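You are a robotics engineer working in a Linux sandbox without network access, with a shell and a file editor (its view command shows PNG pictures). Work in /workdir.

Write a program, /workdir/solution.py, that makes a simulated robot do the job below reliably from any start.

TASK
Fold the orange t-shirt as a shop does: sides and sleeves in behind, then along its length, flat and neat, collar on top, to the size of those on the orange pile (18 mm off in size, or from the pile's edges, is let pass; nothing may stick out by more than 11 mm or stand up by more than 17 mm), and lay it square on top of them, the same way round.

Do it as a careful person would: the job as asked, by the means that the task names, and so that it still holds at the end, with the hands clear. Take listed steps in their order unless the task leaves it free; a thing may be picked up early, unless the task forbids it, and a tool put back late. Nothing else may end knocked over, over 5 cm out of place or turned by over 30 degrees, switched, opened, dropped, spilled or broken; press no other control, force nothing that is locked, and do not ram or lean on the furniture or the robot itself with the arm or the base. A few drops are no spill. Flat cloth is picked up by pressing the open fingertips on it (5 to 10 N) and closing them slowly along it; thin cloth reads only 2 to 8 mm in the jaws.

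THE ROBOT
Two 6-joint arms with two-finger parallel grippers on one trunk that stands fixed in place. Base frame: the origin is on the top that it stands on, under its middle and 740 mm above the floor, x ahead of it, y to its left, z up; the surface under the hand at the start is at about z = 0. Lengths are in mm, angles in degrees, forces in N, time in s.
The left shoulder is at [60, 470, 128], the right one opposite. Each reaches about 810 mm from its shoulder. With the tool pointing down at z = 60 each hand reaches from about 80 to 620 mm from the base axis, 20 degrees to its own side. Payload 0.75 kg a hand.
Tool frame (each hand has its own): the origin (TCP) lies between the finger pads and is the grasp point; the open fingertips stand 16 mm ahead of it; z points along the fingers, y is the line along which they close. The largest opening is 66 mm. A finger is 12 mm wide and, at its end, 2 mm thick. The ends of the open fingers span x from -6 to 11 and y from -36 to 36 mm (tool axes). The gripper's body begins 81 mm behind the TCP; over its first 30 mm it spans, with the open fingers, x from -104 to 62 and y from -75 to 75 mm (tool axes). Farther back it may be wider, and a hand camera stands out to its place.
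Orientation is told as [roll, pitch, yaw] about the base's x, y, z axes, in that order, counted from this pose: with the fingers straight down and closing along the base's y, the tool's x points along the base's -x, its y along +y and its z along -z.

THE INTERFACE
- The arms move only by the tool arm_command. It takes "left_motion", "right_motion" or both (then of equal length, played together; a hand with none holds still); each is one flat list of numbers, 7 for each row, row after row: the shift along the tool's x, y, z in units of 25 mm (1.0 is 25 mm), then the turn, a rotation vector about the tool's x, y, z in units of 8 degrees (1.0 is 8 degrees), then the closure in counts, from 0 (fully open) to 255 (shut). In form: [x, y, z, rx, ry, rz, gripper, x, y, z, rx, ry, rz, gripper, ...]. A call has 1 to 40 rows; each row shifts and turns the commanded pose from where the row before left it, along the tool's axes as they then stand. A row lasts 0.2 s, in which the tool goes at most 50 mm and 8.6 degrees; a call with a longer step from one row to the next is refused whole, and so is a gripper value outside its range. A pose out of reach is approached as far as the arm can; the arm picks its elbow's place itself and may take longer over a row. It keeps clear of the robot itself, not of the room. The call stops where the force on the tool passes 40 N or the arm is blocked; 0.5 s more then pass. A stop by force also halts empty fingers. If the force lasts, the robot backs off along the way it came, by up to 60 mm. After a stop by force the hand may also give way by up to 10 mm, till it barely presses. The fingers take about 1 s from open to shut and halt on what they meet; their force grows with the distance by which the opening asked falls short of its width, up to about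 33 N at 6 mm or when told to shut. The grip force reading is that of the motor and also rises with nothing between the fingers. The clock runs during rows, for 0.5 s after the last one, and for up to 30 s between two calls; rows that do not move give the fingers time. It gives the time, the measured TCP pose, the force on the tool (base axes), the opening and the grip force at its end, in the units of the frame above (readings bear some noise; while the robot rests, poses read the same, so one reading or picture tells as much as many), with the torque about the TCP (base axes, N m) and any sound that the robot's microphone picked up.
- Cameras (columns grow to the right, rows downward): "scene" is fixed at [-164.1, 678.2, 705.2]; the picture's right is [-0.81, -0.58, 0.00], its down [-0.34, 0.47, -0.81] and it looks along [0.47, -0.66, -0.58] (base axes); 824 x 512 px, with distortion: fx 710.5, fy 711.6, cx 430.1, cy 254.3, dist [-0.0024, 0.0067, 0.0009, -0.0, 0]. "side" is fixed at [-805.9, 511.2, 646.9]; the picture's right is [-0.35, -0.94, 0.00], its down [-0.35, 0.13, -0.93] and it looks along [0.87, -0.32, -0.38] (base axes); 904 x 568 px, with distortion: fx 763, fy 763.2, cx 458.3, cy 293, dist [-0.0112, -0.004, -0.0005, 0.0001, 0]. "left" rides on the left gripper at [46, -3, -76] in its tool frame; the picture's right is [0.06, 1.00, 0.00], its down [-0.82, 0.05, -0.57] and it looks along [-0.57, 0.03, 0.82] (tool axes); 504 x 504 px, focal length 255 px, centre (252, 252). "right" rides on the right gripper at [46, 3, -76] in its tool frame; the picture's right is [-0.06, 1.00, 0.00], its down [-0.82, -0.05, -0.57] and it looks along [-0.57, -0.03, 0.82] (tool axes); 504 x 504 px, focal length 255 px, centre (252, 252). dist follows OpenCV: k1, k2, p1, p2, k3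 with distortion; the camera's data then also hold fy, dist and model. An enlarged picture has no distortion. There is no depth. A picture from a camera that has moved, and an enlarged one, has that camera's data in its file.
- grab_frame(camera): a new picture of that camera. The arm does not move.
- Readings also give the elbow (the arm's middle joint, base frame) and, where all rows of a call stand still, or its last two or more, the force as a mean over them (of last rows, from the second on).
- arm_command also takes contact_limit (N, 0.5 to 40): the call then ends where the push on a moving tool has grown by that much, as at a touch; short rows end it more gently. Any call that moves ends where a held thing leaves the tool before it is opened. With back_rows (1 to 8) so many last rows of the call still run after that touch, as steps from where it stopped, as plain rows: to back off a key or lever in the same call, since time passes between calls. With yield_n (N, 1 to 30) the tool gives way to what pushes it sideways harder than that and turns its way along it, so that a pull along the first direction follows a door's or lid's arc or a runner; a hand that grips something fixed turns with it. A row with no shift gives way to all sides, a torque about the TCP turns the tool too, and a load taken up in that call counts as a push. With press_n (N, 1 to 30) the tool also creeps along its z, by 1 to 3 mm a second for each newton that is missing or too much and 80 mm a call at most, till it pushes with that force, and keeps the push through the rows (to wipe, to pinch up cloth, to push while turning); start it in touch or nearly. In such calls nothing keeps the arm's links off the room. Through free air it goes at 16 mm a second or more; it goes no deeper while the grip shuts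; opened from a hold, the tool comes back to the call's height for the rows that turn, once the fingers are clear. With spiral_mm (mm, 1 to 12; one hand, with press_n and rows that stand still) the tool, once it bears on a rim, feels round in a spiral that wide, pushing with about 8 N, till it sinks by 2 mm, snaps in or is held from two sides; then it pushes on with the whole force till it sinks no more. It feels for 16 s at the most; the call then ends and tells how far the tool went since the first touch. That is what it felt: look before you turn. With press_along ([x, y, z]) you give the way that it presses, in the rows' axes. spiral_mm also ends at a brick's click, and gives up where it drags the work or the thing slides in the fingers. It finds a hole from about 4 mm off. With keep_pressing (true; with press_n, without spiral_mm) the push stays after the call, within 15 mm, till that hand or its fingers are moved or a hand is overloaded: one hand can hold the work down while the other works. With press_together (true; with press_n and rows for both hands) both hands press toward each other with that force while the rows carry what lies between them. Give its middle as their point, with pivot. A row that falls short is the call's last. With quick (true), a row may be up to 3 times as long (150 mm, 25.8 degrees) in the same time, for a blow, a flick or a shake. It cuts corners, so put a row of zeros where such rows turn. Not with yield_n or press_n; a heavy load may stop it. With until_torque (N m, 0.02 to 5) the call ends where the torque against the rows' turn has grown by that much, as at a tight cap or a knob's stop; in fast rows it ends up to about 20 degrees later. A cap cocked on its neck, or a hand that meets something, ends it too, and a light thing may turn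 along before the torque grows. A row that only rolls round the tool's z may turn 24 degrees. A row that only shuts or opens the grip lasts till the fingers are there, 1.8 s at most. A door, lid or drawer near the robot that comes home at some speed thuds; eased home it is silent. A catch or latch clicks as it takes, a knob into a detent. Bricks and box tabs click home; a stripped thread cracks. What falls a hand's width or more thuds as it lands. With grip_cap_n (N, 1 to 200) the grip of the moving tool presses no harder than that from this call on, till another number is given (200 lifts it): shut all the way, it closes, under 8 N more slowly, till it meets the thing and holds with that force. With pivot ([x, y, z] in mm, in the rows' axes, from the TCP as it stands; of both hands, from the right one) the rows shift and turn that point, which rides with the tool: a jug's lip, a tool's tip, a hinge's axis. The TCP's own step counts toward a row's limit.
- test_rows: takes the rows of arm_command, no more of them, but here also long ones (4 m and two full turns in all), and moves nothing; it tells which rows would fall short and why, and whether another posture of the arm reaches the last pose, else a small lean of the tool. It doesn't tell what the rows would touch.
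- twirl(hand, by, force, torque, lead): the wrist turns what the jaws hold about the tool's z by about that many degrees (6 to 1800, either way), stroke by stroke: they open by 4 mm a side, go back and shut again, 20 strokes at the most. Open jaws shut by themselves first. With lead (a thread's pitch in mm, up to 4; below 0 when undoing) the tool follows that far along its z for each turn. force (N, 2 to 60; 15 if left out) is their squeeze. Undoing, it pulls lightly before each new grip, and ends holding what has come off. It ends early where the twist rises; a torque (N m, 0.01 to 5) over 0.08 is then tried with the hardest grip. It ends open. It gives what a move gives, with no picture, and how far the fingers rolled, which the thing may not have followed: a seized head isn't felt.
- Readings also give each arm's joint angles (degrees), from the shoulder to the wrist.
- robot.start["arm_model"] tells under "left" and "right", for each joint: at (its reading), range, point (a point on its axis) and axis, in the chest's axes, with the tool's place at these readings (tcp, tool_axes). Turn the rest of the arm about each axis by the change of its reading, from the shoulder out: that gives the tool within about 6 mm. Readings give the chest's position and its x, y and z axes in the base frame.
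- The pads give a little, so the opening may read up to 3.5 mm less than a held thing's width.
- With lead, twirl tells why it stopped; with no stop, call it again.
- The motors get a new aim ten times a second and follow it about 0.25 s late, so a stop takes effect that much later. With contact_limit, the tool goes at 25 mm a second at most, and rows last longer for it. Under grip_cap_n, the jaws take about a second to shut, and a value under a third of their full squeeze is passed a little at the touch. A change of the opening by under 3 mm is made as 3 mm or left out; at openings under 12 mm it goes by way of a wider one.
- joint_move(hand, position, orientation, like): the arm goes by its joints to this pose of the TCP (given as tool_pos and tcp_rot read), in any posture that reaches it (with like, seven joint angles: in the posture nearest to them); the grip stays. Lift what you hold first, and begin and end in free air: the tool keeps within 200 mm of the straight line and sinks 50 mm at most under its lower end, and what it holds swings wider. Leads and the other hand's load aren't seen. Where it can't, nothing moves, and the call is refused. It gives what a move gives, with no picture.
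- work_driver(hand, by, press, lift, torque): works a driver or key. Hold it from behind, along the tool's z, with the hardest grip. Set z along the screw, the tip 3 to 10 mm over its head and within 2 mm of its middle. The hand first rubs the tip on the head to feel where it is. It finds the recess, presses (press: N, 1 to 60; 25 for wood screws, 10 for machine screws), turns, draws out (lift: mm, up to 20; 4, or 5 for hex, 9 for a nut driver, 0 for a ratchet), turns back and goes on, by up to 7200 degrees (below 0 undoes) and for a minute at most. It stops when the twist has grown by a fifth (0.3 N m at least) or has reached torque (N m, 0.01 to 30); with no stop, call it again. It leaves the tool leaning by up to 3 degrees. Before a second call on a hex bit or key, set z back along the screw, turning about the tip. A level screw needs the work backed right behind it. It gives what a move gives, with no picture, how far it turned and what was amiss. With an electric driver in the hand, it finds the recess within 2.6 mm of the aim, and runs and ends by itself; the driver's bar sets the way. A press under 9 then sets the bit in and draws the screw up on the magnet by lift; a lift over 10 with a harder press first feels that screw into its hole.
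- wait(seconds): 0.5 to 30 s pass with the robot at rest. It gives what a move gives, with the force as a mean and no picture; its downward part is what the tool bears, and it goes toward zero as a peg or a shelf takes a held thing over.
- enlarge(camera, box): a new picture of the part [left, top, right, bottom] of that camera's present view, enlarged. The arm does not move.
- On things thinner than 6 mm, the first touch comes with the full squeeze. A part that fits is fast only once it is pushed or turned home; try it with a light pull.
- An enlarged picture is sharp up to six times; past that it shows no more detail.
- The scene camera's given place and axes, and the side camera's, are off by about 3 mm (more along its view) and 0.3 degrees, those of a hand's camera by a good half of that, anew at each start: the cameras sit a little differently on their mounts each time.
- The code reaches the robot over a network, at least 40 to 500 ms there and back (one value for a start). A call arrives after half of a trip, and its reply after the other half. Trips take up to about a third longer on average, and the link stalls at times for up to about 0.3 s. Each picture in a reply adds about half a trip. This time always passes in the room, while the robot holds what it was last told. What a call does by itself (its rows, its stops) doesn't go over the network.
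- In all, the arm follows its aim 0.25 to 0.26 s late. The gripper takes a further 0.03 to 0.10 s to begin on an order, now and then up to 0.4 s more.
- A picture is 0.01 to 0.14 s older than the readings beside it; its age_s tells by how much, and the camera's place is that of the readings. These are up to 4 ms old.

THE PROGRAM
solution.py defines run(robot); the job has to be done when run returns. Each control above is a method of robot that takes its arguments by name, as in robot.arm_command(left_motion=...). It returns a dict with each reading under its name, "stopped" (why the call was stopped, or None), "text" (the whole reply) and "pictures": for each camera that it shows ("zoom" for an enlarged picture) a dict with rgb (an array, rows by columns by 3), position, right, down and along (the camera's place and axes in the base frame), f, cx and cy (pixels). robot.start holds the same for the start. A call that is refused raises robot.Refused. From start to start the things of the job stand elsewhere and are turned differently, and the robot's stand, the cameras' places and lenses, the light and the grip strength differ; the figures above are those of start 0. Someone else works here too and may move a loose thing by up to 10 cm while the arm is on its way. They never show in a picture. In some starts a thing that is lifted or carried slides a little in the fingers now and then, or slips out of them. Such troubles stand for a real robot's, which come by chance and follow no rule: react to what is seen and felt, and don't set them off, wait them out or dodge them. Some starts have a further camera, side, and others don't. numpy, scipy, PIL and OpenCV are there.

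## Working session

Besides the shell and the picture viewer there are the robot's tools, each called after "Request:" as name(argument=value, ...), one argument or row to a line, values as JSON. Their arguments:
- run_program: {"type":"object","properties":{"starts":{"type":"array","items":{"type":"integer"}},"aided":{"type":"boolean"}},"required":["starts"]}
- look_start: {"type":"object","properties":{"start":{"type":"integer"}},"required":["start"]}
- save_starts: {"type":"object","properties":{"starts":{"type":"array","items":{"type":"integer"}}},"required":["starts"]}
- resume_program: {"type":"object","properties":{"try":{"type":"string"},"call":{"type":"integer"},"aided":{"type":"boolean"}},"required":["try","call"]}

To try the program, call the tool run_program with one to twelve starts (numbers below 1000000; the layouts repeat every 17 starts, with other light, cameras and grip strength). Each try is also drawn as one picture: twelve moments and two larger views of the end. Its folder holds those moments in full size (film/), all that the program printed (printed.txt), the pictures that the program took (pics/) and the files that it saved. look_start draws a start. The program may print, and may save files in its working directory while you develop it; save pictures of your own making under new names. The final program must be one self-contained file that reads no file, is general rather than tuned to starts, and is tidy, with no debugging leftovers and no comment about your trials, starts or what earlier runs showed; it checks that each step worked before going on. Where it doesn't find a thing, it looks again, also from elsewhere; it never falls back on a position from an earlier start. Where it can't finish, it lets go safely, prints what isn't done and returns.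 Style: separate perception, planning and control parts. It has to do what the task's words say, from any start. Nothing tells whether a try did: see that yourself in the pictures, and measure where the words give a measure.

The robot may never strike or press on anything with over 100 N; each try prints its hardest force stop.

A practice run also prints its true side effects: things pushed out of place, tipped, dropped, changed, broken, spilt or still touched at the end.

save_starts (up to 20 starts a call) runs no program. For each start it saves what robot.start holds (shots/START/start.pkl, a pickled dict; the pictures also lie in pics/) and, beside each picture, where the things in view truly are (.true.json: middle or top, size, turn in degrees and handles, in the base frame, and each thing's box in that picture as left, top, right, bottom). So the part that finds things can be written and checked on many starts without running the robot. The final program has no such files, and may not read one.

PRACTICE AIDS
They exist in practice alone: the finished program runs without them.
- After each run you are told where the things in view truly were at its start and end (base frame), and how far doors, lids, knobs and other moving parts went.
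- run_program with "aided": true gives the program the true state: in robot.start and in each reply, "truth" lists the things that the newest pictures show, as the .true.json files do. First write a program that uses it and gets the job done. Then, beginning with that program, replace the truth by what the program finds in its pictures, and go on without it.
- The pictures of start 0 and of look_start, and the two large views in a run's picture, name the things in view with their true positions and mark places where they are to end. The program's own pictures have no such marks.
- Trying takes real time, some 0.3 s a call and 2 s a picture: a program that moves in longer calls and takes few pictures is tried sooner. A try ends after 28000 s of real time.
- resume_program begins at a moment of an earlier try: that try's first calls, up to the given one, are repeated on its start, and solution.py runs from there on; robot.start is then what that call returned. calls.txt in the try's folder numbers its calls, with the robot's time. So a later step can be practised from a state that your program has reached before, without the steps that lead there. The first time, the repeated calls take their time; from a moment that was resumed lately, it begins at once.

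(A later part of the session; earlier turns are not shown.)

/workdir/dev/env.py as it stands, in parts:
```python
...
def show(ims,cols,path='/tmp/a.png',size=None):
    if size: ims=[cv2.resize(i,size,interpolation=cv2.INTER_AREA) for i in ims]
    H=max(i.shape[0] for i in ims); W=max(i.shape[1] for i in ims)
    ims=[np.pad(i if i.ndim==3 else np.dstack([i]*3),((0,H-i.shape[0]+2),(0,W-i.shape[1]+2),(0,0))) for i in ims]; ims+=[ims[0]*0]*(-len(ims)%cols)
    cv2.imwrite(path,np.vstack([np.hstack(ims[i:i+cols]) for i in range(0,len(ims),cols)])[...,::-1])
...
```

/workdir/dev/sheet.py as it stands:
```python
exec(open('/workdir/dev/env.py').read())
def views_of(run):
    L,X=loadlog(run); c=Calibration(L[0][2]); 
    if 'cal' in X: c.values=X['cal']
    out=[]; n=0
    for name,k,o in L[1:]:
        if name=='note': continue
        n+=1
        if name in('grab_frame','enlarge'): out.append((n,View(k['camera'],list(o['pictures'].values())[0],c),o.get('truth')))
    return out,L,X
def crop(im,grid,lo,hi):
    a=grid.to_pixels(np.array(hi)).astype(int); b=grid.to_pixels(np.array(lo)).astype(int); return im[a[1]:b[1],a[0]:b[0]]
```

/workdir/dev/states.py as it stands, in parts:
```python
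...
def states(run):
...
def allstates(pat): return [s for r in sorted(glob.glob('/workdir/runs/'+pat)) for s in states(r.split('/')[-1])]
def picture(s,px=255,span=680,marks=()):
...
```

```bash
cd /workdir; cat dev/sim/cloth.py dev/sim/lab.py dev/sim/robot.py dev/rec.py dev/e6.py dev/e7.py dev/sim/t3.py dev/sim/t4.py; cat /tmp/d.py
```

```text
import sys; sys.path.insert(0,'/workdir/dev/sim'); exec(open('/workdir/dev/env.py').read())
import kernels as K, copy
from scipy.spatial import Delaunay
f32=lambda a:np.ascontiguousarray(a,np.float32); i32=lambda a:np.ascontiguousarray(a,np.int32)
def v4(a): a=np.asarray(a,float); return f32(np.concatenate([a,np.zeros(a.shape[:-1]+(4-a.shape[-1],))],-1))
@cache
def mesh(h):
    poly=np.array([(-242,168),(34,168),(24,207),(116,265),(194,149),(242,56),(231,32),(227,10)],float); poly=np.vstack([poly*[1,-1],poly[::-1]])
    B=np.vstack([np.linspace(a,b,max(1,round(norm(b-a)/h))+1)[:-1] for a,b in zip(poly,np.roll(poly,-1,0))])
    inside=lambda P:np.array([cv2.pointPolygonTest(f32(poly),tuple(map(float,p)),True) for p in P])
    ij=np.mgrid[0:70,-40:41].reshape(2,-1).T; G=ij*[276/round(276/h),168/round(168/h)]+[-242,0]; k=inside(G)>0.55*h; G,ij=G[k],ij[k]
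    P=np.vstack([G,B]); J=P.copy(); J[:len(G),0]+=0.02*(1-2*(ij[:,0]%2))*(ij[:,1]%2); J[:len(G),1]+=0.02*(1-2*(ij[:,1]%2))*(ij[:,0]%2)
    T=Delaunay(J).simplices; T=T[inside(P[T].mean(1))>0.5]
    cr=lambda a,b:a[...,0]*b[...,1]-a[...,1]*b[...,0]
    A=cr(P[T[:,1]]-P[T[:,0]],P[T[:,2]]-P[T[:,0]])/2; T[A<0]=T[A<0][:,::-1]; A=abs(A)
    mass=np.bincount(T.ravel(),np.repeat(A/3,3)); opp={}
    for t,(a,b,c) in enumerate(T):
        for e in((a,b,c),(b,c,a),(c,a,b)): opp.setdefault(tuple(sorted(e[:2])),[]).append((e[2],A[t]))
    E=np.array(sorted(opp)); E=E[np.random.default_rng(0).permutation(len(E))]; H=[];HK=[]
    cot=lambda a,b:a@b/abs(cr(a,b))
    for (a,b),o in opp.items():
        if len(o)==2:
            c,d=o[0][0],o[1][0]; e0=P[b]-P[a]; c1,c2,c3,c4=cot(e0,P[c]-P[a]),cot(e0,P[d]-P[a]),cot(-e0,P[c]-P[b]),cot(-e0,P[d]-P[b])
            span=(o[0][1]+o[1][1])/norm(e0); H.append((a,b,c,d) if cr(e0,P[c]-P[a])>0 else (a,b,d,c)); HK.append((min(norm(e0)/span,2.5)*0.75,0,0,span))
    H,HK=np.array(H),np.array(HK)
    rim=np.array([len(opp[tuple(e)])==1 for e in E])
    return P,T,E,H,HK,mass,rim,len(G)
class Cloth:
    def __init__(s,h=10.5,c=11.,thick=2.2,mu_table=0.6,mu_self=0.6,mu_pile=0.8,drag=3.,shear=6.,stick=0.,hard=2.,dt=1/1400):
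        s.__dict__.update(locals()); del s.__dict__['s']
        s.P,T,E,H,HK,mass,rim,s.inner=mesh(h); s.n=len(s.P); m0=np.median(mass); s.w0=f32(m0/mass); s.w=s.w0.copy()
        s.tri=i32(T); s.edge=i32(E); s.hinge=i32(H); s.hk=f32(HK*[9810*c**3/m0,1,1,1]); d=s.P[E[:,1]]-s.P[E[:,0]]
        s.ek=f32(np.column_stack([norm(d),np.where((np.abs(d).min(1)>0.8*h)&~rim,shear,1e-6)]))
        s.rest=v4(s.P); s.rcen=v4(s.P[T].mean(1)); s.cen=s.rcen.copy(); s.x=v4(at_height(s.P,thick/2)); s.v=s.x*0; s.xp=s.x.copy(); s.acc=s.x*0
        s.head=np.full(262144,-1,np.int32); s.nxt=np.zeros(len(T),np.int32); s.cell=s.nxt.copy(); s.pairs=np.zeros((60000,2),np.int32); s.side=np.zeros(60000,np.float32)
        s.boxes=np.zeros((0,7,4),np.float32); s.pile=None; s.fixed=[]; s.grips={}; s.t=0; s.pose={}; s.film=None
    def place(s,frame,face_up=True):
        s.x[:,:3]=at_height(frame.point(s.P[:,0],s.P[:,1]*(1 if face_up else -1)),s.thick/2); s.v[:]=0; return s
    def copy(s): return copy.deepcopy(s)
    @property
    def X(s): return s.x[:,:3].astype(float)
    def solid(s,centre,axes,half,radius,mu,vel=(0,0,0)):
        return v4([centre,*np.asarray(axes).T,np.maximum(np.asarray(half,float)-radius,0),(radius+s.thick/2,mu,(norm(np.asarray(half,float))+5)**2),vel])
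    def frame(s,targets=(),moving=(),T=0.01):
        "targets: (indices, places) to be reached after T"
        s.w[:]=s.w0
        for idx,P in targets: s.w[idx]=0; s.v[idx,:3]=(P-s.x[idx,:3])/T
        B=list(s.fixed)+list(moving)
        if s.pile is not None: B.append(s.solid(at_height(s.pile.centre,10.),turn(2,bearing(s.pile.ahead)),(122,107.5,31),8.,s.mu_pile))
        B=f32(B) if B else None; steps=round(T/s.dt); dt=T/steps
        for k in range(steps):
            if k%7==0: s.m=K.broad(s.n,s.x,s.v,s.rest,len(s.tri),s.tri,s.cen,s.rcen,s.head,s.nxt,s.cell,s.pairs,s.side,len(s.side),s.thick,8*dt,s.h*1.12)
            if k%2==0: K.bend(s.n,s.x,s.v,s.acc,len(s.hinge),s.hinge,s.hk,2*dt,0.004,s.stick,s.hard)
            K.advance(s.n,s.x,s.v,s.xp,s.w,s.acc,dt,s.drag)
            K.stretch(s.x,s.w,len(s.edge),s.edge,s.ek)
            K.narrow(s.x,s.xp,s.w,s.tri,s.m,s.pairs,s.side,s.thick,s.mu_self)
            if B is not None: K.solids(s.n,s.x,s.xp,s.w,len(B),B,dt)
            K.finish(s.n,s.x,s.v,s.xp,s.w,dt,s.thick/2,s.mu_table)
        s.t+=T
        if s.film is not None and s.t>=s.film[0]: s.film[0]+=s.film[1]; s.film.append(s.X)
    def settle(s,most=1.2):
        for k in range(int(most/0.01)):
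            s.frame([s.held(h) for h in s.grips])
            if k>15 and np.percentile(norm(s.v),99)<4: break
    # ---- pinches: tip = middle between the fingertips, axes = tool axes
    def grab(s,hand,tip,axes,opening):
        u=unit(axes[:2,1]); d=s.X-tip; along=d[:,:2]@u; aside=d[:,:2]@left_of(u)
        idx=np.nonzero((abs(along)<opening/2+3)&(abs(aside)<8)&(s.x[:,2]<tip[2]+45)&(s.x[:,2]>tip[2]-14))[0]; layers=[]
        if len(idx):
            from scipy.sparse.csgraph import connected_components
            D=norm(s.P[idx][:,None]-s.P[idx]); lab=connected_components((D<1.6*s.h)&(norm(d[idx][:,None,:2]-d[idx][:,:2])>0.55*D))[1]
            layers=[idx[lab==k] for k in range(lab.max()+1)]; layers=sorted([l for l in layers if np.ptp(along[l])>0.3*opening],key=lambda l:s.x[l,2].mean())
        if not layers: return 0
        idx=np.concatenate(layers); lev=np.concatenate([[k]*len(l) for k,l in enumerate(layers)])
        up=UP@axes; side=at_height(left_of(u),0.)@axes
        s.grips[hand]=dict(idx=idx,lev=lev,along=along[idx],aside=aside[idx],first=d[idx]@axes,opening=opening,gap=opening,up=up,side=side,n=len(layers),base=min(s.x[idx,2].min()-tip[2],3.))
        s.pose[hand]=tip,axes; return len(layers)
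    def held(s,hand):
        g=s.grips[hand]; tip,axes=s.pose[hand]; R=g['opening']/2; half=np.maximum(g['gap']/2,s.thick*(0.5+g['lev']*0.8)); a=np.clip(g['along']/R,-1,1)
        y=a*half*(1+0.6*(1-abs(a))*(1-half/R))+(g['along']-a*R); z=(1-abs(a))*np.sqrt(np.maximum(R*R-half**2,0))+g['lev']*s.thick*0.8+g['base']
        P=y[:,None]*[0,1,0]+z[:,None]*g['up']+g['aside'][:,None]*g['side']; k=min(1,(1-g['gap']/g['opening'])*2.5)
        return g['idx'],tip+(g['first']*(1-k)+P*k)@axes.T
    def pinch(s,poses,opening=33.):
        got={h:s.grab(h,*p,opening) for h,p in poses.items()}
        for k in range(40):
            for h in poses:
                if h in s.grips: s.grips[h]['gap']=opening*(1-(k+1)/40)
            s.frame([s.held(h) for h in s.grips])
        return got
    def move(s,routes,speed=200.,axes=None):
        "routes: fingertip polylines of equal count; axes: optional tool axes at their points"
        R={h:np.asarray(r,float) for h,r in routes.items() if h in s.grips}
        if not R: return
        run=np.r_[0,np.cumsum(np.max([norm(np.diff(r,axis=0)) for r in R.values()],0)+1e-3)]; n=max(int(run[-1]/speed/0.01),20)
        ix=ndimage.uniform_filter1d(np.r_[[0]*12,np.linspace(0,run[-1],n),[run[-1]]*12],25,mode='nearest'); ix=np.interp(ix,run,np.arange(len(run)))
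        paths={h:Path(r,np.broadcast_to(axes[h] if axes else s.pose[h][1],(len(r),3,3))).at(ix) for h,r in R.items()}
        for p in paths.values(): p.tcp=ndimage.uniform_filter1d(np.vstack([[p.tcp[0]]*8,p.tcp,[p.tcp[-1]]*8]),15,axis=0,mode='nearest')[8:-8]
        for k in range(len(ix)):
            for h,p in paths.items(): s.pose[h]=p.tcp[k],p.axes[k]
            s.frame([s.held(h) for h in s.grips])
    def release(s,*hands):
        for h in hands or list(s.grips): s.grips.pop(h,None)
        s.settle()
# ---------- pictures
TEX=np.zeros((600,600,3),np.uint8); TEX[:]=(205,105,45); BACK=TEX.copy(); BACK[:]=(190,92,40)
cv2.circle(TEX,(300,185),47,(225,220,205),-1); cv2.circle(TEX,(300,185),13,(70,65,70),-1)
_t=np.zeros((30,215),np.uint8); cv2.putText(_t,'PHOTO CAMP',(2,26),0,1.08,255,5); TEX[252:278,225:375][cv2.resize(_t,(150,26))>110]=(225,220,205)
def draw_mesh(P,attr,tri,buf):
    K.raster(len(tri),tri,v4(P),v4(attr),buf[0].shape[1],buf[0].shape[0],*buf)
def render(s,project,size,X=None,mark=True,ground=(150,150,150)):
    X=s.X if X is None else X; W,H=size; buf=np.zeros((H,W),np.float32),np.zeros((H,W,4),np.float32),np.full((H,W),-1,np.int32)
    n=np.cross(X[s.tri[:,1]]-X[s.tri[:,0]],X[s.tri[:,2]]-X[s.tri[:,0]]); vn=unit(np.column_stack([np.bincount(s.tri.ravel(),np.repeat(n[:,k],3)) for k in range(3)]))
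    im=np.zeros((H,W,3),np.uint8); im[:]=ground
    def paint(front,back):
        k=buf[2]>=0; a=buf[1][k]; r,c=np.clip(300-a[:,0],0,599).astype(int),np.clip(300-a[:,1],0,599).astype(int)
        im[k]=np.where((buf[2][k]%2==1)[:,None],front[r,c],back[r,c])*a[:,2:3]; buf[2][:]=-1
    if s.pile is not None:
        loc=np.array([(1,1),(-1,1),(-1,-1),(1,-1)])*[120.,106.]; Q=s.pile.point(*loc.T)
        draw_mesh(project(at_height(Q,40.)),at_height(loc+[121,0],0.85),i32([(0,1,2),(0,2,3)]),buf)
        draw_mesh(project(np.vstack([at_height(Q,40.),at_height(Q,0.)])),np.tile([-200,0,0.6],(8,1)),i32([t for k in range(4) for t in((k,(k+1)%4,k+4),((k+1)%4,(k+1)%4+4,k+4))]),buf); paint(TEX,TEX)
    draw_mesh(project(X),np.column_stack([s.P,0.45+0.55*abs(vn@unit([0.35,0.3,0.9]))]),s.tri,buf)
    if mark:
        k=buf[2]>=0; rimd=RIM[np.clip(300-buf[1][...,0],0,599).astype(int),np.clip(300-buf[1][...,1],0,599).astype(int)]; buf[1][k&rimd,2]*=0.45
    paint(TEX,BACK if not mark else BACK[...,::-1]); return im
RIM=cv2.polylines(np.zeros((600,600),np.uint8),[np.round(300-PATTERN_POLYGON[:,::-1]).astype(np.int32)],True,1,5)>0
def ortho(s,centre,span=620,px=380,az=0.,el=90.,X=None):
    "az: the bearing that points up in the picture; el<0 looks from below"
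    a,e=np.radians([az,el]); f=np.array([np.cos(a),np.sin(a),0]); right=np.array([f[1],-f[0],0]); up=f*np.sin(e)+UP*np.cos(e); toward=np.cross(right,up); c=np.r_[centre,0][:3]
    return render(s,lambda P:np.column_stack([px/2+(P-c)@right*px/span,px/2-(P-c)@up*px/span,1+(P-c)@toward/1e4]),(px,px),X)
exec(open('/workdir/dev/sim/cloth.py').read())
import multiprocessing as mp
ENS=[dict(c=11,mu_self=1.,mu_table=.8,thick=2.6),dict(c=9,stick=.04,mu_self=1.,mu_table=.8,thick=2.6),dict(c=14,stick=.03,mu_self=.7,mu_table=.6,thick=2.4),dict(c=11,h=12.5,stick=.06,mu_self=1.2,mu_table=1.,thick=3.)]
def pmap(f,jobs):
    with mp.get_context('fork').Pool(2) as p: return p.map(f,jobs,1)
def down(closing,tilt=(0,0)): return leaned(np.array(tilt,float),closing-90.)
def P3(*a): return np.array(a,float)
def box_of(c,frame=None):
    L=c.X[:,:2] if frame is None else frame.local(c.X); return np.r_[L.min(0),L.max(0)][[0,2,1,3]]
def fmt(*a): return ' '.join(str(np.round(x).astype(int).tolist()).replace(' ','') if isinstance(x,(np.ndarray,float,np.floating)) else str(x) for x in a)
def side_fold(c,s,H,inward,w=(96,100),taut=4,extra=0,opening=33.):
    c.pinch({'left':(P3(207,s*w[0],0),down(90)),'right':(P3(-232,s*w[1],0),down(90))},opening)
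    c.move({h:[p[0],p[0]+[k*taut,-s*inward,H],p[0]+[k*taut,s*extra,14]] for (h,p),k in zip(c.pose.items(),(1,-1))}); c.release()
def strip(k):
    f=f'/tmp/strip{k}.pkl'
    if not os.path.exists(f):
        c=Cloth(**ENS[k]); side_fold(c,1,390,400); side_fold(c,-1,165,160); pickle.dump(c,open(f,'wb'))
    return pickle.load(open(f,'rb'))
exec(open('/workdir/dev/sim/cloth.py').read())
WORLDS=pickle.load(open('/workdir/dev/worlds.pkl','rb'))
class SimRobot:
    class Refused(Exception): pass
    def __init__(s,layout,cloth,offsets=None,start=None,slop=0.,seed=0):
        s.start=dict(start or pickle.load(open(f'/workdir/shots/{layout}/start.pkl','rb'))); s.c=cloth; s.table,pc,pa,s.heap=WORLDS[layout]
        s.c.pile=Box(np.array(pc,float),heading(pa) if np.ndim(pa)==0 else np.array(pa,float),244.,215.); s.home=copy.deepcopy(s.c.pile)
        s.c.fixed=[s.c.solid((0,0,0),np.eye(3),(46,46,90),44.,0.4),s.c.solid((-60,0,370),turn(1,-11.),(18,18,400),15.,0.4)]+[s.c.solid((40,k*470,0),np.eye(3),(110,100,45),40.,0.4) for k in(1,-1)]
        s.P={h:read_pose(s.start,h) for h in HANDS}; s.cal=Calibration(s.start); s.t=0; s.gap={h:66. for h in HANDS}; s.off=offsets or {h:np.zeros(6) for h in HANDS}
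        s.force={h:0. for h in HANDS}; s.up={h:0. for h in HANDS}; s.awake=0; s.notes=[]; s.rng=np.random.default_rng(seed); s.slop={h:s.rng.normal(0,slop,3)*[1,1,0] for h in HANDS}; s.under={}
        s.start['pictures']={k:s.picture(k) for k in s.start['pictures']}; s.start['truth']=s.truth(); s.pile_way=[]
    def warn(s,*a):
        t=' '.join(str(np.round(x).tolist()) if isinstance(x,(np.ndarray,float)) else str(x) for x in a)
        if not s.notes or s.notes[-1][0]!=a[0]: print('   !',round(s.t),t)
        s.notes.append(a)
    def truth(s):
        X=s.c.X; at=lambda p:X[norm(s.c.P-p).argmin()].round().tolist()
        return [dict(name='orange t-shirt',own_corners=[at(p) for p in((-242,168),(-242,-168),(116,265),(116,-265))],neck=at((227,0)),lies_open=0,top_z=round(X[:,2].max())),
                dict(name='folded orange t-shirt',centre=np.r_[s.c.pile.centre,31].round().tolist(),yaw=round(float(bearing(s.c.pile.ahead))-90))]
    def reading(s,stopped=None):
        o=dict(stopped=stopped,text='',time_s=round(s.t,1),pictures={},truth=s.truth())
        for h,(p,A) in s.P.items():
            o[h+'_tool_pos']=(p+s.up[h]*UP).round(1).tolist(); o[h+'_tcp_rot']=Rotation.from_matrix(A@TOOL_DOWN).as_euler('xyz',degrees=True).tolist(); o[h+'_wrist_force']=[0,0,s.force[h]]
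            o[h+'_finger_gap']=max(s.gap[h],2.6*s.c.grips[h]['n'] if h in s.c.grips else 0)
        return o
    def wait(s,seconds): s.t+=seconds; return s.reading()
    def arm_command(s,**k):
        lim=3 if k.get('quick') else 1; paths={}; want={}; c=s.c
        for h in HANDS:
            if h+'_motion' not in k: continue
            R=np.array(k[h+'_motion']).reshape(-1,7); assert len(R)<=40; L=[s.P[h]]
            for r in R:
                if norm(r[:3])*25>50*lim or norm(r[3:6])*8>8.6*lim: raise s.Refused(f'step {r}')
                p,A=L[-1]; L.append((p+A@r[:3]*25,A@from_rotvec(r[3:6]*8)))
            s.P[h]=L[-1]; P=straight_path(*L); q=inverse(h,P.tcp,P.axes)
            if joint_slack(q).min()<-4: s.warn('slack',h,q[joint_slack(q).argmin()])
            P=Path(*forward(h,q+s.off[h])); rows=len(R)
            if clearance(P.tcp,P.axes).min()<-3: s.warn('clearance',h,P.tcp[clearance(P.tcp,P.axes).argmin()],clearance(P.tcp,P.axes).min())
            ix=np.r_[np.linspace(0,rows,20*rows+1),[rows]*40]; P=P.at(ndimage.uniform_filter1d(np.r_[[0]*25,ix],21,mode='nearest')[14:-11])
            tip=P.tcp+TIP*P.axes[...,2]+s.slop[h]; tip=ndimage.uniform_filter1d(tip,15,axis=0,mode='nearest'); paths[h]=Path(tip,P.axes)
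            want[h]=66*(1-R[np.minimum(ix.astype(int),rows-1),6]/255)
        sp={h:arm_spheres(h,paths[h].tcp[::10]-TIP*paths[h].axes[::10,:,2],paths[h].axes[::10]) if h in paths else arm_spheres(h,*s.P[h]) for h in HANDS}
        if arms_gap(*sp.values()).min()<-8: s.warn('arms touch',arms_gap(*sp.values()).min())
        for i in range(len(ix)):
            targets=[]
            for h,P in paths.items():
                tip,A=P.tcp[i].copy(),P.axes[i]; old=s.gap[h]; s.gap[h]+=np.clip(want[h][i]-old,-0.7,0.7); floor=-99
                if tip[2]<75:
                    floor=2.+abs(A[2,1])*s.gap[h]/2; inpile=depth_inside(c.pile.corners(),tip)
                    if tip[2]>30 and inpile>0 or s.up[h]>0 and inpile>0 and tip[2]+s.up[h]>30: floor+=41
                    elif tip[2]<39: s.push(tip,A,s.gap[h])
                s.up[h]=max(floor-tip[2],0); s.force[h]=s.up[h]*2.5; tip[2]+=s.up[h]
                if s.force[h]>40: s.warn('force',h,tip,s.force[h])
                if h in c.grips:
                    c.pose[h]=tip,A; g=c.grips[h]; g['gap']=min(g['gap'],s.gap[h])
                    if s.gap[h]>g['gap']+5: del c.grips[h]; s.awake=100
                elif s.gap[h]<old and tip[2]<floor+5 and old>12: c.grab(h,tip,A,old); s.under.pop(h,0)
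                elif s.force[h]>3 or (k.get('press_n') and h in s.under):
                    if h not in s.under:
                        idx=np.nonzero(np.min([norm(c.X[:,:2]-(tip+w*A[:,1]*s.gap[h]/2)[:2]) for w in(1,-1)],0)<8)[0]; loc=(c.X[idx]-tip)*[1,1,0]
                        s.under[h]=[idx,loc@A,c.X[idx,2],0]
                    u=s.under[h]; u[3]=min(u[3]+0.08,1); Q=tip+u[1]@A.T; z=u[2]-(floor>30)*41; Q[:,2]=u[2]-u[3]*np.maximum(z-2-0.25*z,0)*(z<45); targets.append((u[0],Q))
                else: s.under.pop(h,0)
            targets+=[c.held(h) for h in c.grips]
            if targets: s.awake=max(s.awake,30)
            if s.awake>0:
                c.frame(targets); s.awake-=1
                if s.awake==0 and np.percentile(norm(c.v),98)>6 and i<len(ix)-1: s.awake=10
        s.t+=rows*0.2+0.8; return s.reading()
    def push(s,tip,A,gap):
        c=s.c
        for _ in range(3):
            for w in(1,-1):
                p=(tip+w*A[:,1]*(gap/2+1))[:2]; loc=c.pile.local(p); d=np.array([125.,110.5])-abs(loc); a=d.argmin()
                if d[a]>0:
                    n=-np.sign(loc[a])*c.pile.axes()[a]; r=p-c.pile.centre; m=left_of(r)@n/86.**2; lam=min(d[a],1.5)/(1+m*m*86**2); old=c.pile
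                    c.pile=Box(old.centre+lam*n,heading(bearing(old.ahead)+np.degrees(lam*m)),244.,215.)
                    on=(c.x[:,2]>39)&(depth_inside(old.corners(25),c.X)>0)&(c.w>0); c.x[on,:2]=c.pile.point(*old.local(c.X[on]).T); s.awake=20
    def picture(s,cam):
        p=dict(s.start['pictures'][cam]); p.pop('dist',0)
        if cam in HANDS:
            tcp,A=s.P[cam]; pos,A=s.cal.camera_on_tool(cam,tcp+s.up[cam]*UP,A); p.update(position=pos,right=A[:,0],down=A[:,1],along=A[:,2])
        pos,A=told_pose(p); H,W=p['rgb'].shape[:2]; f=np.array([p['f'],p.get('fy',p['f'])]); mid=np.array([p['cx'],p['cy']])-0.5
        def project(P): L=(P-pos)@A; return np.column_stack([L[:,:2]/np.maximum(L[:,2:],1)*f+mid,np.where(L[:,2]>8,1/np.maximum(L[:,2],1),-1)])
        ray=at_height((np.stack(np.meshgrid(np.arange(0,W,4)+1.5,np.arange(0,H,4)+1.5),-1)-mid)/f,1.)@A.T; hit=pos-ray*pos[2]/np.minimum(ray[...,2:],-1e-3)
        g=np.where((depth_inside(s.table,hit)>0)[...,None],(150,146,140),(120,95,85)); g[(norm(hit[...,:2])<48)|(norm(abs(hit[...,:2])-[60,470])<100)]=35
        p['rgb']=render(s.c,project,(W,H),mark=False,ground=cv2.resize(g.astype('u1'),(W,H)))
        if cam in HANDS: p['rgb'][HAND_WINDOW==0]=30
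        return p
    def grab_frame(s,camera): s.t+=0.5; return dict(pictures={camera:s.picture(camera)},truth=s.truth(),text='taken',stopped=None)

# ---- development recorder ----
import pickle as _pickle, time as _time, traceback as _tb
class Recorder:
    def __init__(s,robot):
        s._r=robot; s.start=robot.start; s.Refused=robot.Refused; s.log=[('start',{},s._slim(robot.start))]; s.truth=robot.start.get('truth'); s.f=open('trace.txt','w'); s.t=0; s.t0=_time.time(); s.extra={}
    def _slim(s,o):
        o=dict(o); o['pictures']={c:{**p,'rgb':cv2.imencode('.png',p['rgb'])[1].tobytes()} for c,p in o.get('pictures',{}).items()}; return o
    def note(s,*a):
        t=' '.join(str(np.round(x,1).tolist()) if isinstance(x,(np.ndarray,float)) else str(x) for x in a); s.f.write(f'# {t}\n'); s.f.flush(); s.log.append(('note',{},t))
    def __getattr__(s,name):
        def call(**k):
            t=_time.time(); o=getattr(s._r,name)(**k); dt=_time.time()-t
            s.log.append((name,k,s._slim(o))); s.truth=o.get('truth') or s.truth
            n=sum(1 for e in s.log if e[0] not in('note','start'))
            if 'left_tool_pos' in o:
                hs=[h for h in HANDS if h+'_motion' in k] or HANDS
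                odd=[l for l in o['text'].split('\n') if not l.startswith(('time_s','left_','right_','chest','left joints','right joints'))]
                s.f.write(f"{n} {name} rows={len(k.get(hs[0]+'_motion',[]))//7} t={o['time_s']} real={dt:.0f} { {a:b for a,b in k.items() if 'motion' not in a} } "+' '.join(f"{h[0]}:{o[h+'_tool_pos']} F{o[h+'_wrist_force']} g{o[h+'_finger_gap']}" for h in hs)+(f" STOP {o['stopped']}" if o['stopped'] else '')+(' '+str(odd) if odd else '')+'\n')
            else: s.f.write(f"{n} {name} {k} real={dt:.0f}\n")
            s.f.flush(); return o
        return call
    def shirt(s):
        return [t for t in s.truth if t['name']=='orange t-shirt'][0]
    def close(s):
        _pickle.dump((s.log,s.extra),open('log.pkl','wb')); print('real',round(_time.time()-s.t0))
def run(robot):
    rec=Recorder(robot)
    try: experiment(rec)
    except Exception: print(_tb.format_exc()[-900:])
    finally: rec.close()

BASE=dict(regrasp=1,skew=0.0,lay_height=22.0,run_up=60.0,flap_z=11.0,stroke=0.0,end_lean=0.0,half_allow=10.0,half_z=22.0,
          tow=['side'],tow_lift=70.0,tow_end_z=14.0,tow_short=10.0,slide=True,slide_lead=45.0,slide_n=5.0,stage_gap=55.0)
def experiment(rec):
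    global trace, truth, V
    trace=rec.note
    def truth():
        t=[t for t in (rec.truth or []) if t['name']=='orange t-shirt']
        if t: rec.note('truth',np.array(t[0]['own_corners']+[t[0]['neck']]),100*t[0]['lies_open'],t[0]['top_z'])
    key=round(float(np.sum(np.array(rec.start['pictures']['scene']['position'])*[1,7,31])),1)
    V={**BASE,**VARIANTS.get(key,{})}; trace(VARIANTS.get(key))
    job=Job(rec)
    try: job.run()
    except Trouble as t: trace('gave up',t); print('gave up',t); job.hands.let_go()

def experiment(rec):
    global trace, truth, V
    trace=rec.note; truth=lambda:0
    key=round(float(np.sum(np.array(rec.start['pictures']['scene']['position'])*[1,7,31])),1)
    V=VARIANTS[key]; rig=Rig(rec); rig.calibration.values=np.array(V['cal']); hands=Handler(rig); known={}
    def note(T):
        for t in T or []:
            if t['name'].startswith('folded'): known[t['centre'][2]>20]=Box(np.array(t['centre'][:2]),heading(t['yaw']+90.),244.,215.)
    note(rec.start['truth'])
    def look(hand):
        hands.look_at(spots_around([known[True].centre],150.,30.),hands=[hand]); note(rec.truth)
    def along(box,shift,angle,count=13):
        s=np.linspace(0,1,count); return box.centre+s[:,None]*shift, bearing(box.ahead)+angle*s
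    for test in V['tests']:
        hand=test['hand']
        if len(known)<2: look(hand)
        top,low=known[True],known[False]; shift=np.array(test['shift'],float)@top.axes(); angle=test.get('angle',0.)
        if test['kind']=='drag':
            C,A=along(top,shift,angle); tips=at_height(placed(np.array([test.get('grip',(0,0))],float),C,A)[:,0],41.); leans=np.arange(-45,46,3.75); best=(np.inf,)
            for first in np.arange(0,360,15.):
                spins=first+A-A[0]; c=pinch_cost(hand,tips[:,None],spins[:,None]+0*leans,leans+0*spins[:,None])
                if c.min(1).max()<best[0]: best=c.min(1).max(),spins,ndimage.gaussian_filter1d(leans[c.argmin(1)],1.,mode='nearest')
            if len(best)<2: print('no way',test); continue
            axes=leaned(heading(best[1])*best[2][:,None],best[1]); path=Path(tips-TIP*axes[...,2],axes)
            hands.PRESS=test['press']; f=hands.press({hand:(path.tcp[0],path.axes[0])},66.); depth=rig.target(hand)[0][2]-path.tcp[0,2]
            rig.follow({hand:Path(path.tcp+depth*UP,path.axes)},speed=22.,turning=6.,**({'press_n':test['n']} if test.get('n') else {})); info=(f,rig.lift(hand),hands.aim_error(hand,(path.tcp[-1],path.axes[-1])))
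            rig.shift({hand:60*UP},speed=25.)
        else:
            C,A=along(low,shift,angle); f=unit(np.array(test['shift'],float)); r=-86.**2*np.radians(angle)/norm(shift)*left_of(f)
            half=np.array([122.,107.5]); run=(half+np.sign(f)*r)/np.maximum(abs(f),1e-6); k=run.argmin(); contact=r-f*run[k]; n=np.eye(2)[k]*np.sign(f[k])
            if test.get('corner'): n=np.sign(f)/np.sqrt(2); contact=-half*np.sign(f)+33*n
            tips=at_height(placed((contact-8*n)[None],C,A)[:,0],test['z']); way=A+bearing(n); best=(np.inf,)
            back=tips[0]-at_height(heading(way[0])*30,0.); tips=np.vstack([back,tips]); way=np.r_[way[0],way]
            for flip in(0,180):
                c=pinch_cost(hand,tips*[1,1,0],way+flip,np.full(len(way),test['lean']*(1-flip/90.))).max()
                if c<best[0]: best=c,leaned(heading(way)*test['lean'],way+flip)
            if len(best)<2: print('no way',test); continue
            path=Path(tips-TIP*best[1][...,2],best[1])
            rig.travel({hand:(path.tcp[0]+70*UP,path.axes[0]),OTHER[hand]:parked(OTHER[hand])},closure={hand:OPEN})
            rig.follow({hand:straight_path(rig.target(hand),(path.tcp[0],path.axes[0]))},speed=25.); e=hands.aim_error(hand,(path.tcp[0],path.axes[0]))
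            rig.follow({hand:Path(path.tcp+e*UP,path.axes)},speed=test.get('speed',20.),turning=6.); info=(e,contact,hands.aim_error(hand,(path.tcp[-1],path.axes[-1])))
            end=rig.target(hand); out=end[0]-at_height(heading(way[-1])*20,0.); rig.follow({hand:straight_path(end,(out,end[1]),(out+70*UP,end[1]))},speed=25.)
        look(hand)
        moved=[np.r_[top.axes()@(known[k].centre-b.centre),wrap(bearing(known[k].ahead)-bearing(b.ahead))].round().tolist() for k,b in((True,top),(False,low))]
        print({k:v for k,v in test.items() if k!='hand'},'top/low',moved); trace('test',*info)
exec(open('/workdir/dev/sim/lab.py').read())
def side_fold(c,s,H,inward,w=108,taut=4,extra=0):
    c.pinch({'left':(P3(205,s*w,0),down(90)),'right':(P3(-232,s*w,0),down(90))})
    c.move({h:[p[0],p[0]+[k*taut,-s*inward,H],p[0]+[k*taut,s*extra,14]] for (h,p),k in zip(c.pose.items(),(1,-1))}); c.release()
def go(kw):
    c=Cloth(**kw); ims=[]
    def shot(): ims.extend([label(ortho(c,[0,0],560,255),fmt(box_of(c),c.X[:,2].max()))])
    side_fold(c,1,390,400); shot()
    side_fold(c,-1,165,160); shot(); ims.append(ortho(c,[0,0],560,255,el=-90))
    n=c.pinch({'left':(P3(0,80,0),down(0)),'right':(P3(0,-80,0),down(0))})
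    c.move({h:[p[0],p[0]+[0,k*2,255],p[0]+[260,k*2,255],p[0]+[230,k*2,235]] for (h,p),k in zip(c.pose.items(),(1,-1))}); ims.append(label(ortho(c,[230,0,120],400,255,30,15),n))
    c.move({h:[p[0],p[0]+[-230,0,-215]] for h,p in c.pose.items()}); c.release()
    ims+=[label(ortho(c,[120,0],340,255),fmt(box_of(c),c.X[:,2].max())),ortho(c,[120,0],340,255,el=-90)]
    return ims
show(sum(pmap(go,ENS),[]),6)
exec(open('/workdir/dev/sim/lab.py').read())
def go(job):
    k,(p0,w,H,d,speed)=job; c=strip(k)
    n=c.pinch({'left':(P3(p0,w,0),down(0)),'right':(P3(p0,-w,0),down(0))})
    c.move({h:[p[0],p[0]+[d,k*2,H],p[0]+[0,k*2,22]] for (h,p),k in zip(c.pose.items(),(1,-1))},speed); c.release()
    return [label(ortho(c,[120,0],320,190),fmt(box_of(c),c.X[:,2].max())),label(ortho(c,[120,0],320,190,el=-90),fmt(job[1]))]
VAR=[(-5,78,215,215,220),(-5,78,235,235,220),(-5,78,255,250,220),(-5,78,245,245,500),(-5,55,235,235,220),(-15,78,220,235,220)]
pmap(strip,range(4)); print([box_of(strip(k)) for k in range(4)])
show(sum(pmap(go,[(k,v) for v in VAR for k in range(4)]),[]),8)
exec(open('/workdir/dev/sim/robot.py').read())
os.makedirs('/tmp/fk',exist_ok=True); os.chdir('/tmp/fk'); G={}; exec(compile(open('/workdir/solution.py').read(),'solution.py','exec'),G)
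class R(SimRobot):
    def truth(s):
        t=SimRobot.truth(s); return t+[dict(t[1],centre=t[1]['centre'][:2]+[10])]
for n in (0,13,3,6,4,12,14,43):
    st=pickle.load(open(f'/workdir/shots/{n}/start.pkl','rb')); c=Cloth(h=20).place(shirt_frame(np.array([2000.,0]),0.))
    r=R(n%17,c,start=st); r.start['pictures']['scene']['position']=st['pictures']['scene']['position']; print(n,np.round(r.heap if np.ndim(r.heap)==1 else np.mean(r.heap,0))); G['run'](r); print(r.t)
```

```bash
cd /workdir; cat dev/env.py dev/states.py dev/tops.py dev/zoom.py dev/variants.py; ls; ls runs 2>/dev/null | head; ls -d tries* run* 2>/dev/null | head -20
```

```text
import glob,pickle,sys,time,os,json
for _f in sorted(glob.glob('/workdir/src/*.py')): exec(compile(open(_f).read(),_f,'exec'))
np.set_printoptions(precision=1,suppress=True,linewidth=200)
def show(ims,cols,path='/tmp/a.png',size=None):
    if size: ims=[cv2.resize(i,size,interpolation=cv2.INTER_AREA) for i in ims]
    H=max(i.shape[0] for i in ims); W=max(i.shape[1] for i in ims)
    ims=[np.pad(i if i.ndim==3 else np.dstack([i]*3),((0,H-i.shape[0]+2),(0,W-i.shape[1]+2),(0,0))) for i in ims]; ims+=[ims[0]*0]*(-len(ims)%cols)
    cv2.imwrite(path,np.vstack([np.hstack(ims[i:i+cols]) for i in range(0,len(ims),cols)])[...,::-1])
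def label(im,t,pos=(4,14)):
    im=np.ascontiguousarray(im); cv2.putText(im,str(t),pos,0,0.45,(0,0,0),3); cv2.putText(im,str(t),pos,0,0.45,(255,255,0),1); return im
def loadlog(run):
    d=glob.glob(f'/workdir/runs/{run}')[0]
    L,X=pickle.load(open(d+'/log.pkl','rb'))
    for n,k,o in L:
        if n!='note':
            for p in o['pictures'].values(): p['rgb']=cv2.imdecode(np.frombuffer(p['rgb'],'u1'),1)
    return L,X
# cache of all real inspections: top views with truth
exec(open('/workdir/dev/tops.py').read().split("if __name__")[0])
def states(run):
    f=f'/tmp/states_{run}.pkl'
    if not os.path.exists(f):
        out=[]
        for i in inspections(run):
            t=[t for t in i['truth'] or [] if t['name']=='orange t-shirt']; top=TopView(i['views'],pile=i['pile']); top.views=top.detail=None
            out.append(dict(run=run,call=i['call'],tag=i['tag'],top=top,pile=i['pile'],truth=t[0] if t else None))
        pickle.dump(out,open(f,'wb'))
    return pickle.load(open(f,'rb'))
def allstates(pat): return [s for r in sorted(glob.glob('/workdir/runs/'+pat)) for s in states(r.split('/')[-1])]
def picture(s,px=255,span=680,marks=()):
    top=s['top']; P=top.grid.points()[top.mask]; c=(P.min(0)+P.max(0))/2; g=Grid(c-span/2,c+span/2,span/(px-1))
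    im=cv2.remap(cv2.GaussianBlur(top.rgb,(0,0),0.5),top.grid.to_pixels(g.points()).astype('f4'),None,1)[:px,:px]; im=np.clip(im*(215/np.percentile(top.rgb[top.mask][:,0],70)),0,255).astype('u1')
    pt=lambda p:tuple(g.to_pixels(np.array(p,float)).round().astype(int).tolist())
    if s.get('truth'):
        for p,col in zip(s['truth']['own_corners']+[s['truth']['neck']],[(0,0,255)]*2+[(0,200,0)]*2+[(255,0,255)]): cv2.circle(im,pt(p),3,col,-1)
    for m,col in marks:
        if np.ndim(m)==1: cv2.circle(im,pt(m),6,col,1)
        else: cv2.polylines(im,[np.array([pt(p) for p in m],np.int32)],True,col,1)
    return label(im,f"{s['run'].replace('_start',':')} {s['call']} {s['tag']}")
# usage: tops.py run-glob... : sheets of the top views at each inspect
exec(open('/workdir/dev/sheet.py').read())
def inspections(run):
    L,X=loadlog(run); c=Calibration(L[0][2])
    if 'cal' in X: c.values=X['cal']
    pile=Pile(**X['pile']) if 'pile' in X else None
    views=[]; out=[]; n=0; truth=None
    for name,k,o in L[1:]:
        if name!='note':
            n+=1
            if name in('grab_frame','enlarge'): views.append(View(k['camera'],list(o['pictures'].values())[0],c)); truth=o.get('truth')
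        elif o.startswith(('inspect','tail')):
            w=o.split(); m=int(w[-1]); out.append(dict(call=n,tag=w[-2],views=views[-m:],truth=truth,pile=pile))
    return out
def draw(i,lo=(0,-400),hi=(760,400),scale=1.0,withpile=False):
    top=TopView(i['views'],pile=None if withpile else i['pile']); im=top.rgb.copy()
    t=[t for t in i['truth'] or [] if t['name']=='orange t-shirt']
    if t:
        for p,col in zip(t[0]['own_corners']+[t[0]['neck']],[(0,0,255)]*2+[(0,200,0)]*2+[(255,0,255)]):
            cv2.circle(im,tuple(top.grid.to_pixels(np.array(p)).round().astype(int).tolist()),4,col,-1)
    im=crop(im,top.grid,lo,hi)
    return cv2.resize(im,None,fx=scale,fy=scale,interpolation=cv2.INTER_AREA)
if __name__=='__main__':
    rows=[]
    for run in sys.argv[2:]:
        I=[i for i in inspections(run) if i['tag']!='tail']
        rows.append([label(draw(i,lo=(-20,-400),hi=(740,400),scale=float(sys.argv[1])),f"{run.split('start')[1]} {i['call']} {i['tag']}") for i in I])
    n=min(max(map(len,rows)),int(1560/(rows[0][0].shape[1]+2))); show([r[k] if k<len(r) else r[0]*0 for r in rows for k in range(-(-len(r)//n)*n)],n)
# usage: zoom.py SIZE_MM PX run:call ...   top views centred on the shirt
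exec(open('/workdir/dev/tops.py').read().split("if __name__")[0])
size,px=float(sys.argv[1]),int(sys.argv[2]); ims=[]; cache={}
for a in sys.argv[3:]:
    run,calls=a.split(':')
    if '_' not in run: run=sorted(glob.glob('/workdir/runs/*'))[-1].split('/')[-1][:3]+'_start'+run
    if run not in cache: cache[run]=inspections(run)
    for i in cache[run]:
        if str(i['call']) in calls.split(',') or i['tag'] in calls.split(','):
            t=[t for t in i['truth'] or [] if t['name']=='orange t-shirt']
            final=i['tag'] in('final','onpile')
            c=i['pile'].centre if final else TopView(i['views'],pile=i['pile']); 
            if not final: P=c.grid.points()[c.mask]; c=(P.min(0)+P.max(0))/2
            g=Grid(c-size/2,c+size/2,size/px); im=TopView(i['views'],g,z=50. if final else 8.).rgb
            im=np.clip(im*(200/np.percentile(im[...,0],90)),0,255).astype('u1')
            if t:
                for p,col in zip(t[0]['own_corners']+[t[0]['neck']],[(0,0,255)]*2+[(0,200,0)]*2+[(255,0,255)]): cv2.circle(im,tuple(g.to_pixels(np.array(p)).round().astype(int).tolist()),3,col,-1)
            if final: cv2.polylines(im,[g.to_pixels(i['pile'].corners()).round().astype(np.int32)],True,(0,255,255),1)
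            ims.append(label(im,f"{run.split('start')[1]} {i['call']} {i['tag']} z{t[0]['top_z'] if t else ''}"))
show(ims,max(1,min(len(ims),1560//(px+3))))
# usage: variants.py "{start: dict}" -> prints the table keyed by the scene camera's place
import sys,pickle,numpy as np
out={}
for s,v in eval(sys.argv[1]).items():
    st=pickle.load(open(f'/workdir/shots/{s}/start.pkl','rb'))
    out[round(float(np.sum(np.array(st['pictures']['scene']['position'])*[1,7,31])),1)]=v
print('VARIANTS=',out)
dev
pics
runs
shots
solution.py
src
start0
002_start1
003_start0
004_start13
004_start2
004_start5
004_start8
005_start0
005_start10
005_start13
005_start15
runs
```

View /workdir/start0/pics/000_scene.png

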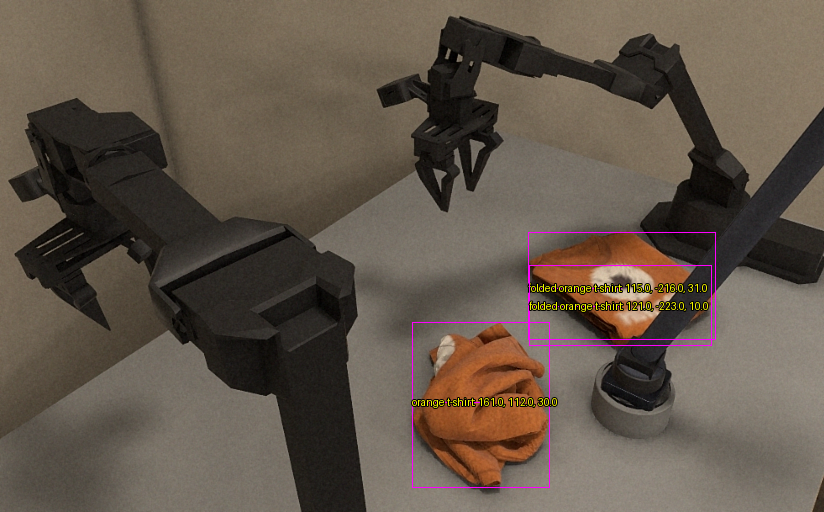

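```bash
cd /workdir; cat > /tmp/v.py <<'E'
exec(open('/workdir/dev/states.py').read())
S=allstates('01[12]*')
S=[s for s in S if s['tag'] in('shake',)]
print(len(S))
show([picture(s,190,700) for s in S[:48]],8)
E
python3 /tmp/v.py
```

```text
Traceback (most recent call last):
  File "/tmp/v.py", line 2, in <module>
    S=allstates('01[12]*')
  File "<string>", line 12, in allstates
  File "<string>", line 7, in states
  File "<string>", line 4, in inspections
  File "<string>", line 13, in loadlog
FileNotFoundError: [Errno 2] No such file or directory: '/workdir/runs/011_start1/log.pkl'
```

View /tmp/a.png

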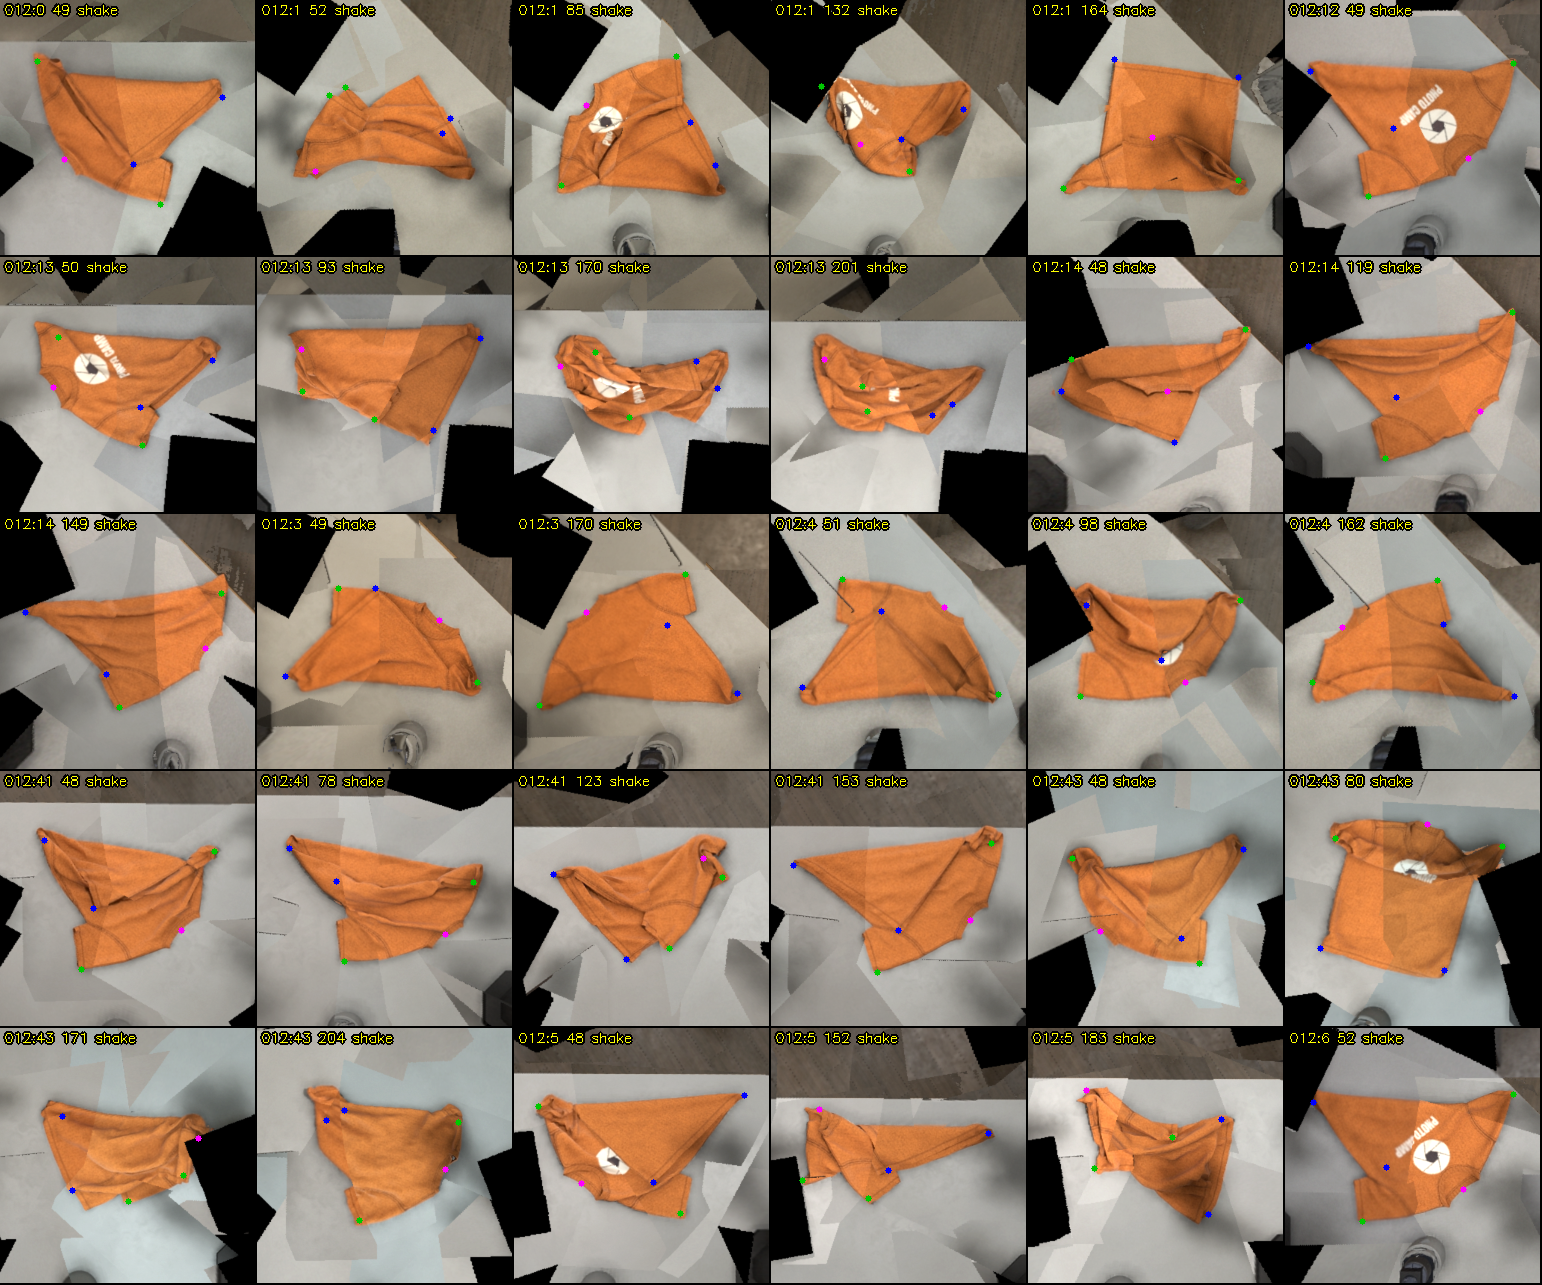

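```bash
cd /workdir; ls runs | tr '\n' ' '; cat > /tmp/v.py <<'E'
exec(open('/workdir/dev/states.py').read())
S=[s for p in ('008*','009*','010*','012*') for r in sorted(glob.glob('/workdir/runs/'+p)) if os.path.exists(r+'/log.pkl') for s in states(r.split('/')[-1])]
print(len(S), {t:sum(s['tag']==t for s in S) for t in {s['tag'] for s in S}})
S=[s for s in S if s['tag'] in('lay',)]
show([picture(s,218,700) for s in S[-35:]],7)
E
python3 /tmp/v.py
```

```text
002_start1 003_start0 004_start13 004_start2 004_start5 004_start8 005_start0 005_start10 005_start13 005_start15 005_start7 005_start9 006_start17 006_start18 006_start19 006_start20 006_start21 006_start22 006_start23 006_start24 006_start25 006_start26 006_start27 006_start28 007_start29 007_start30 007_start31 007_start32 007_start33 009_start41 009_start43 009_start44 009_start49 009_start58 009_start60 009_start61 009_start66 009_start75 009_start77 009_start78 009_start83 010_start0 011_start1 012_start0 012_start1 012_start12 012_start13 012_start14 012_start3 012_start4 012_start41 012_start43 012_start5 012_start6 012_start8 013_start0 013_start12 013_start13 013_start14 013_start3 013_start4 013_start43 013_start6 289 {'packet': 4, 'final': 4, 'trouble': 9, 'first': 9, 'strip': 6, 'mid': 2, 'tail': 112, 'spread': 68, 'side': 4, 'lay': 34, 'slid': 2, 'shake': 35}
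```

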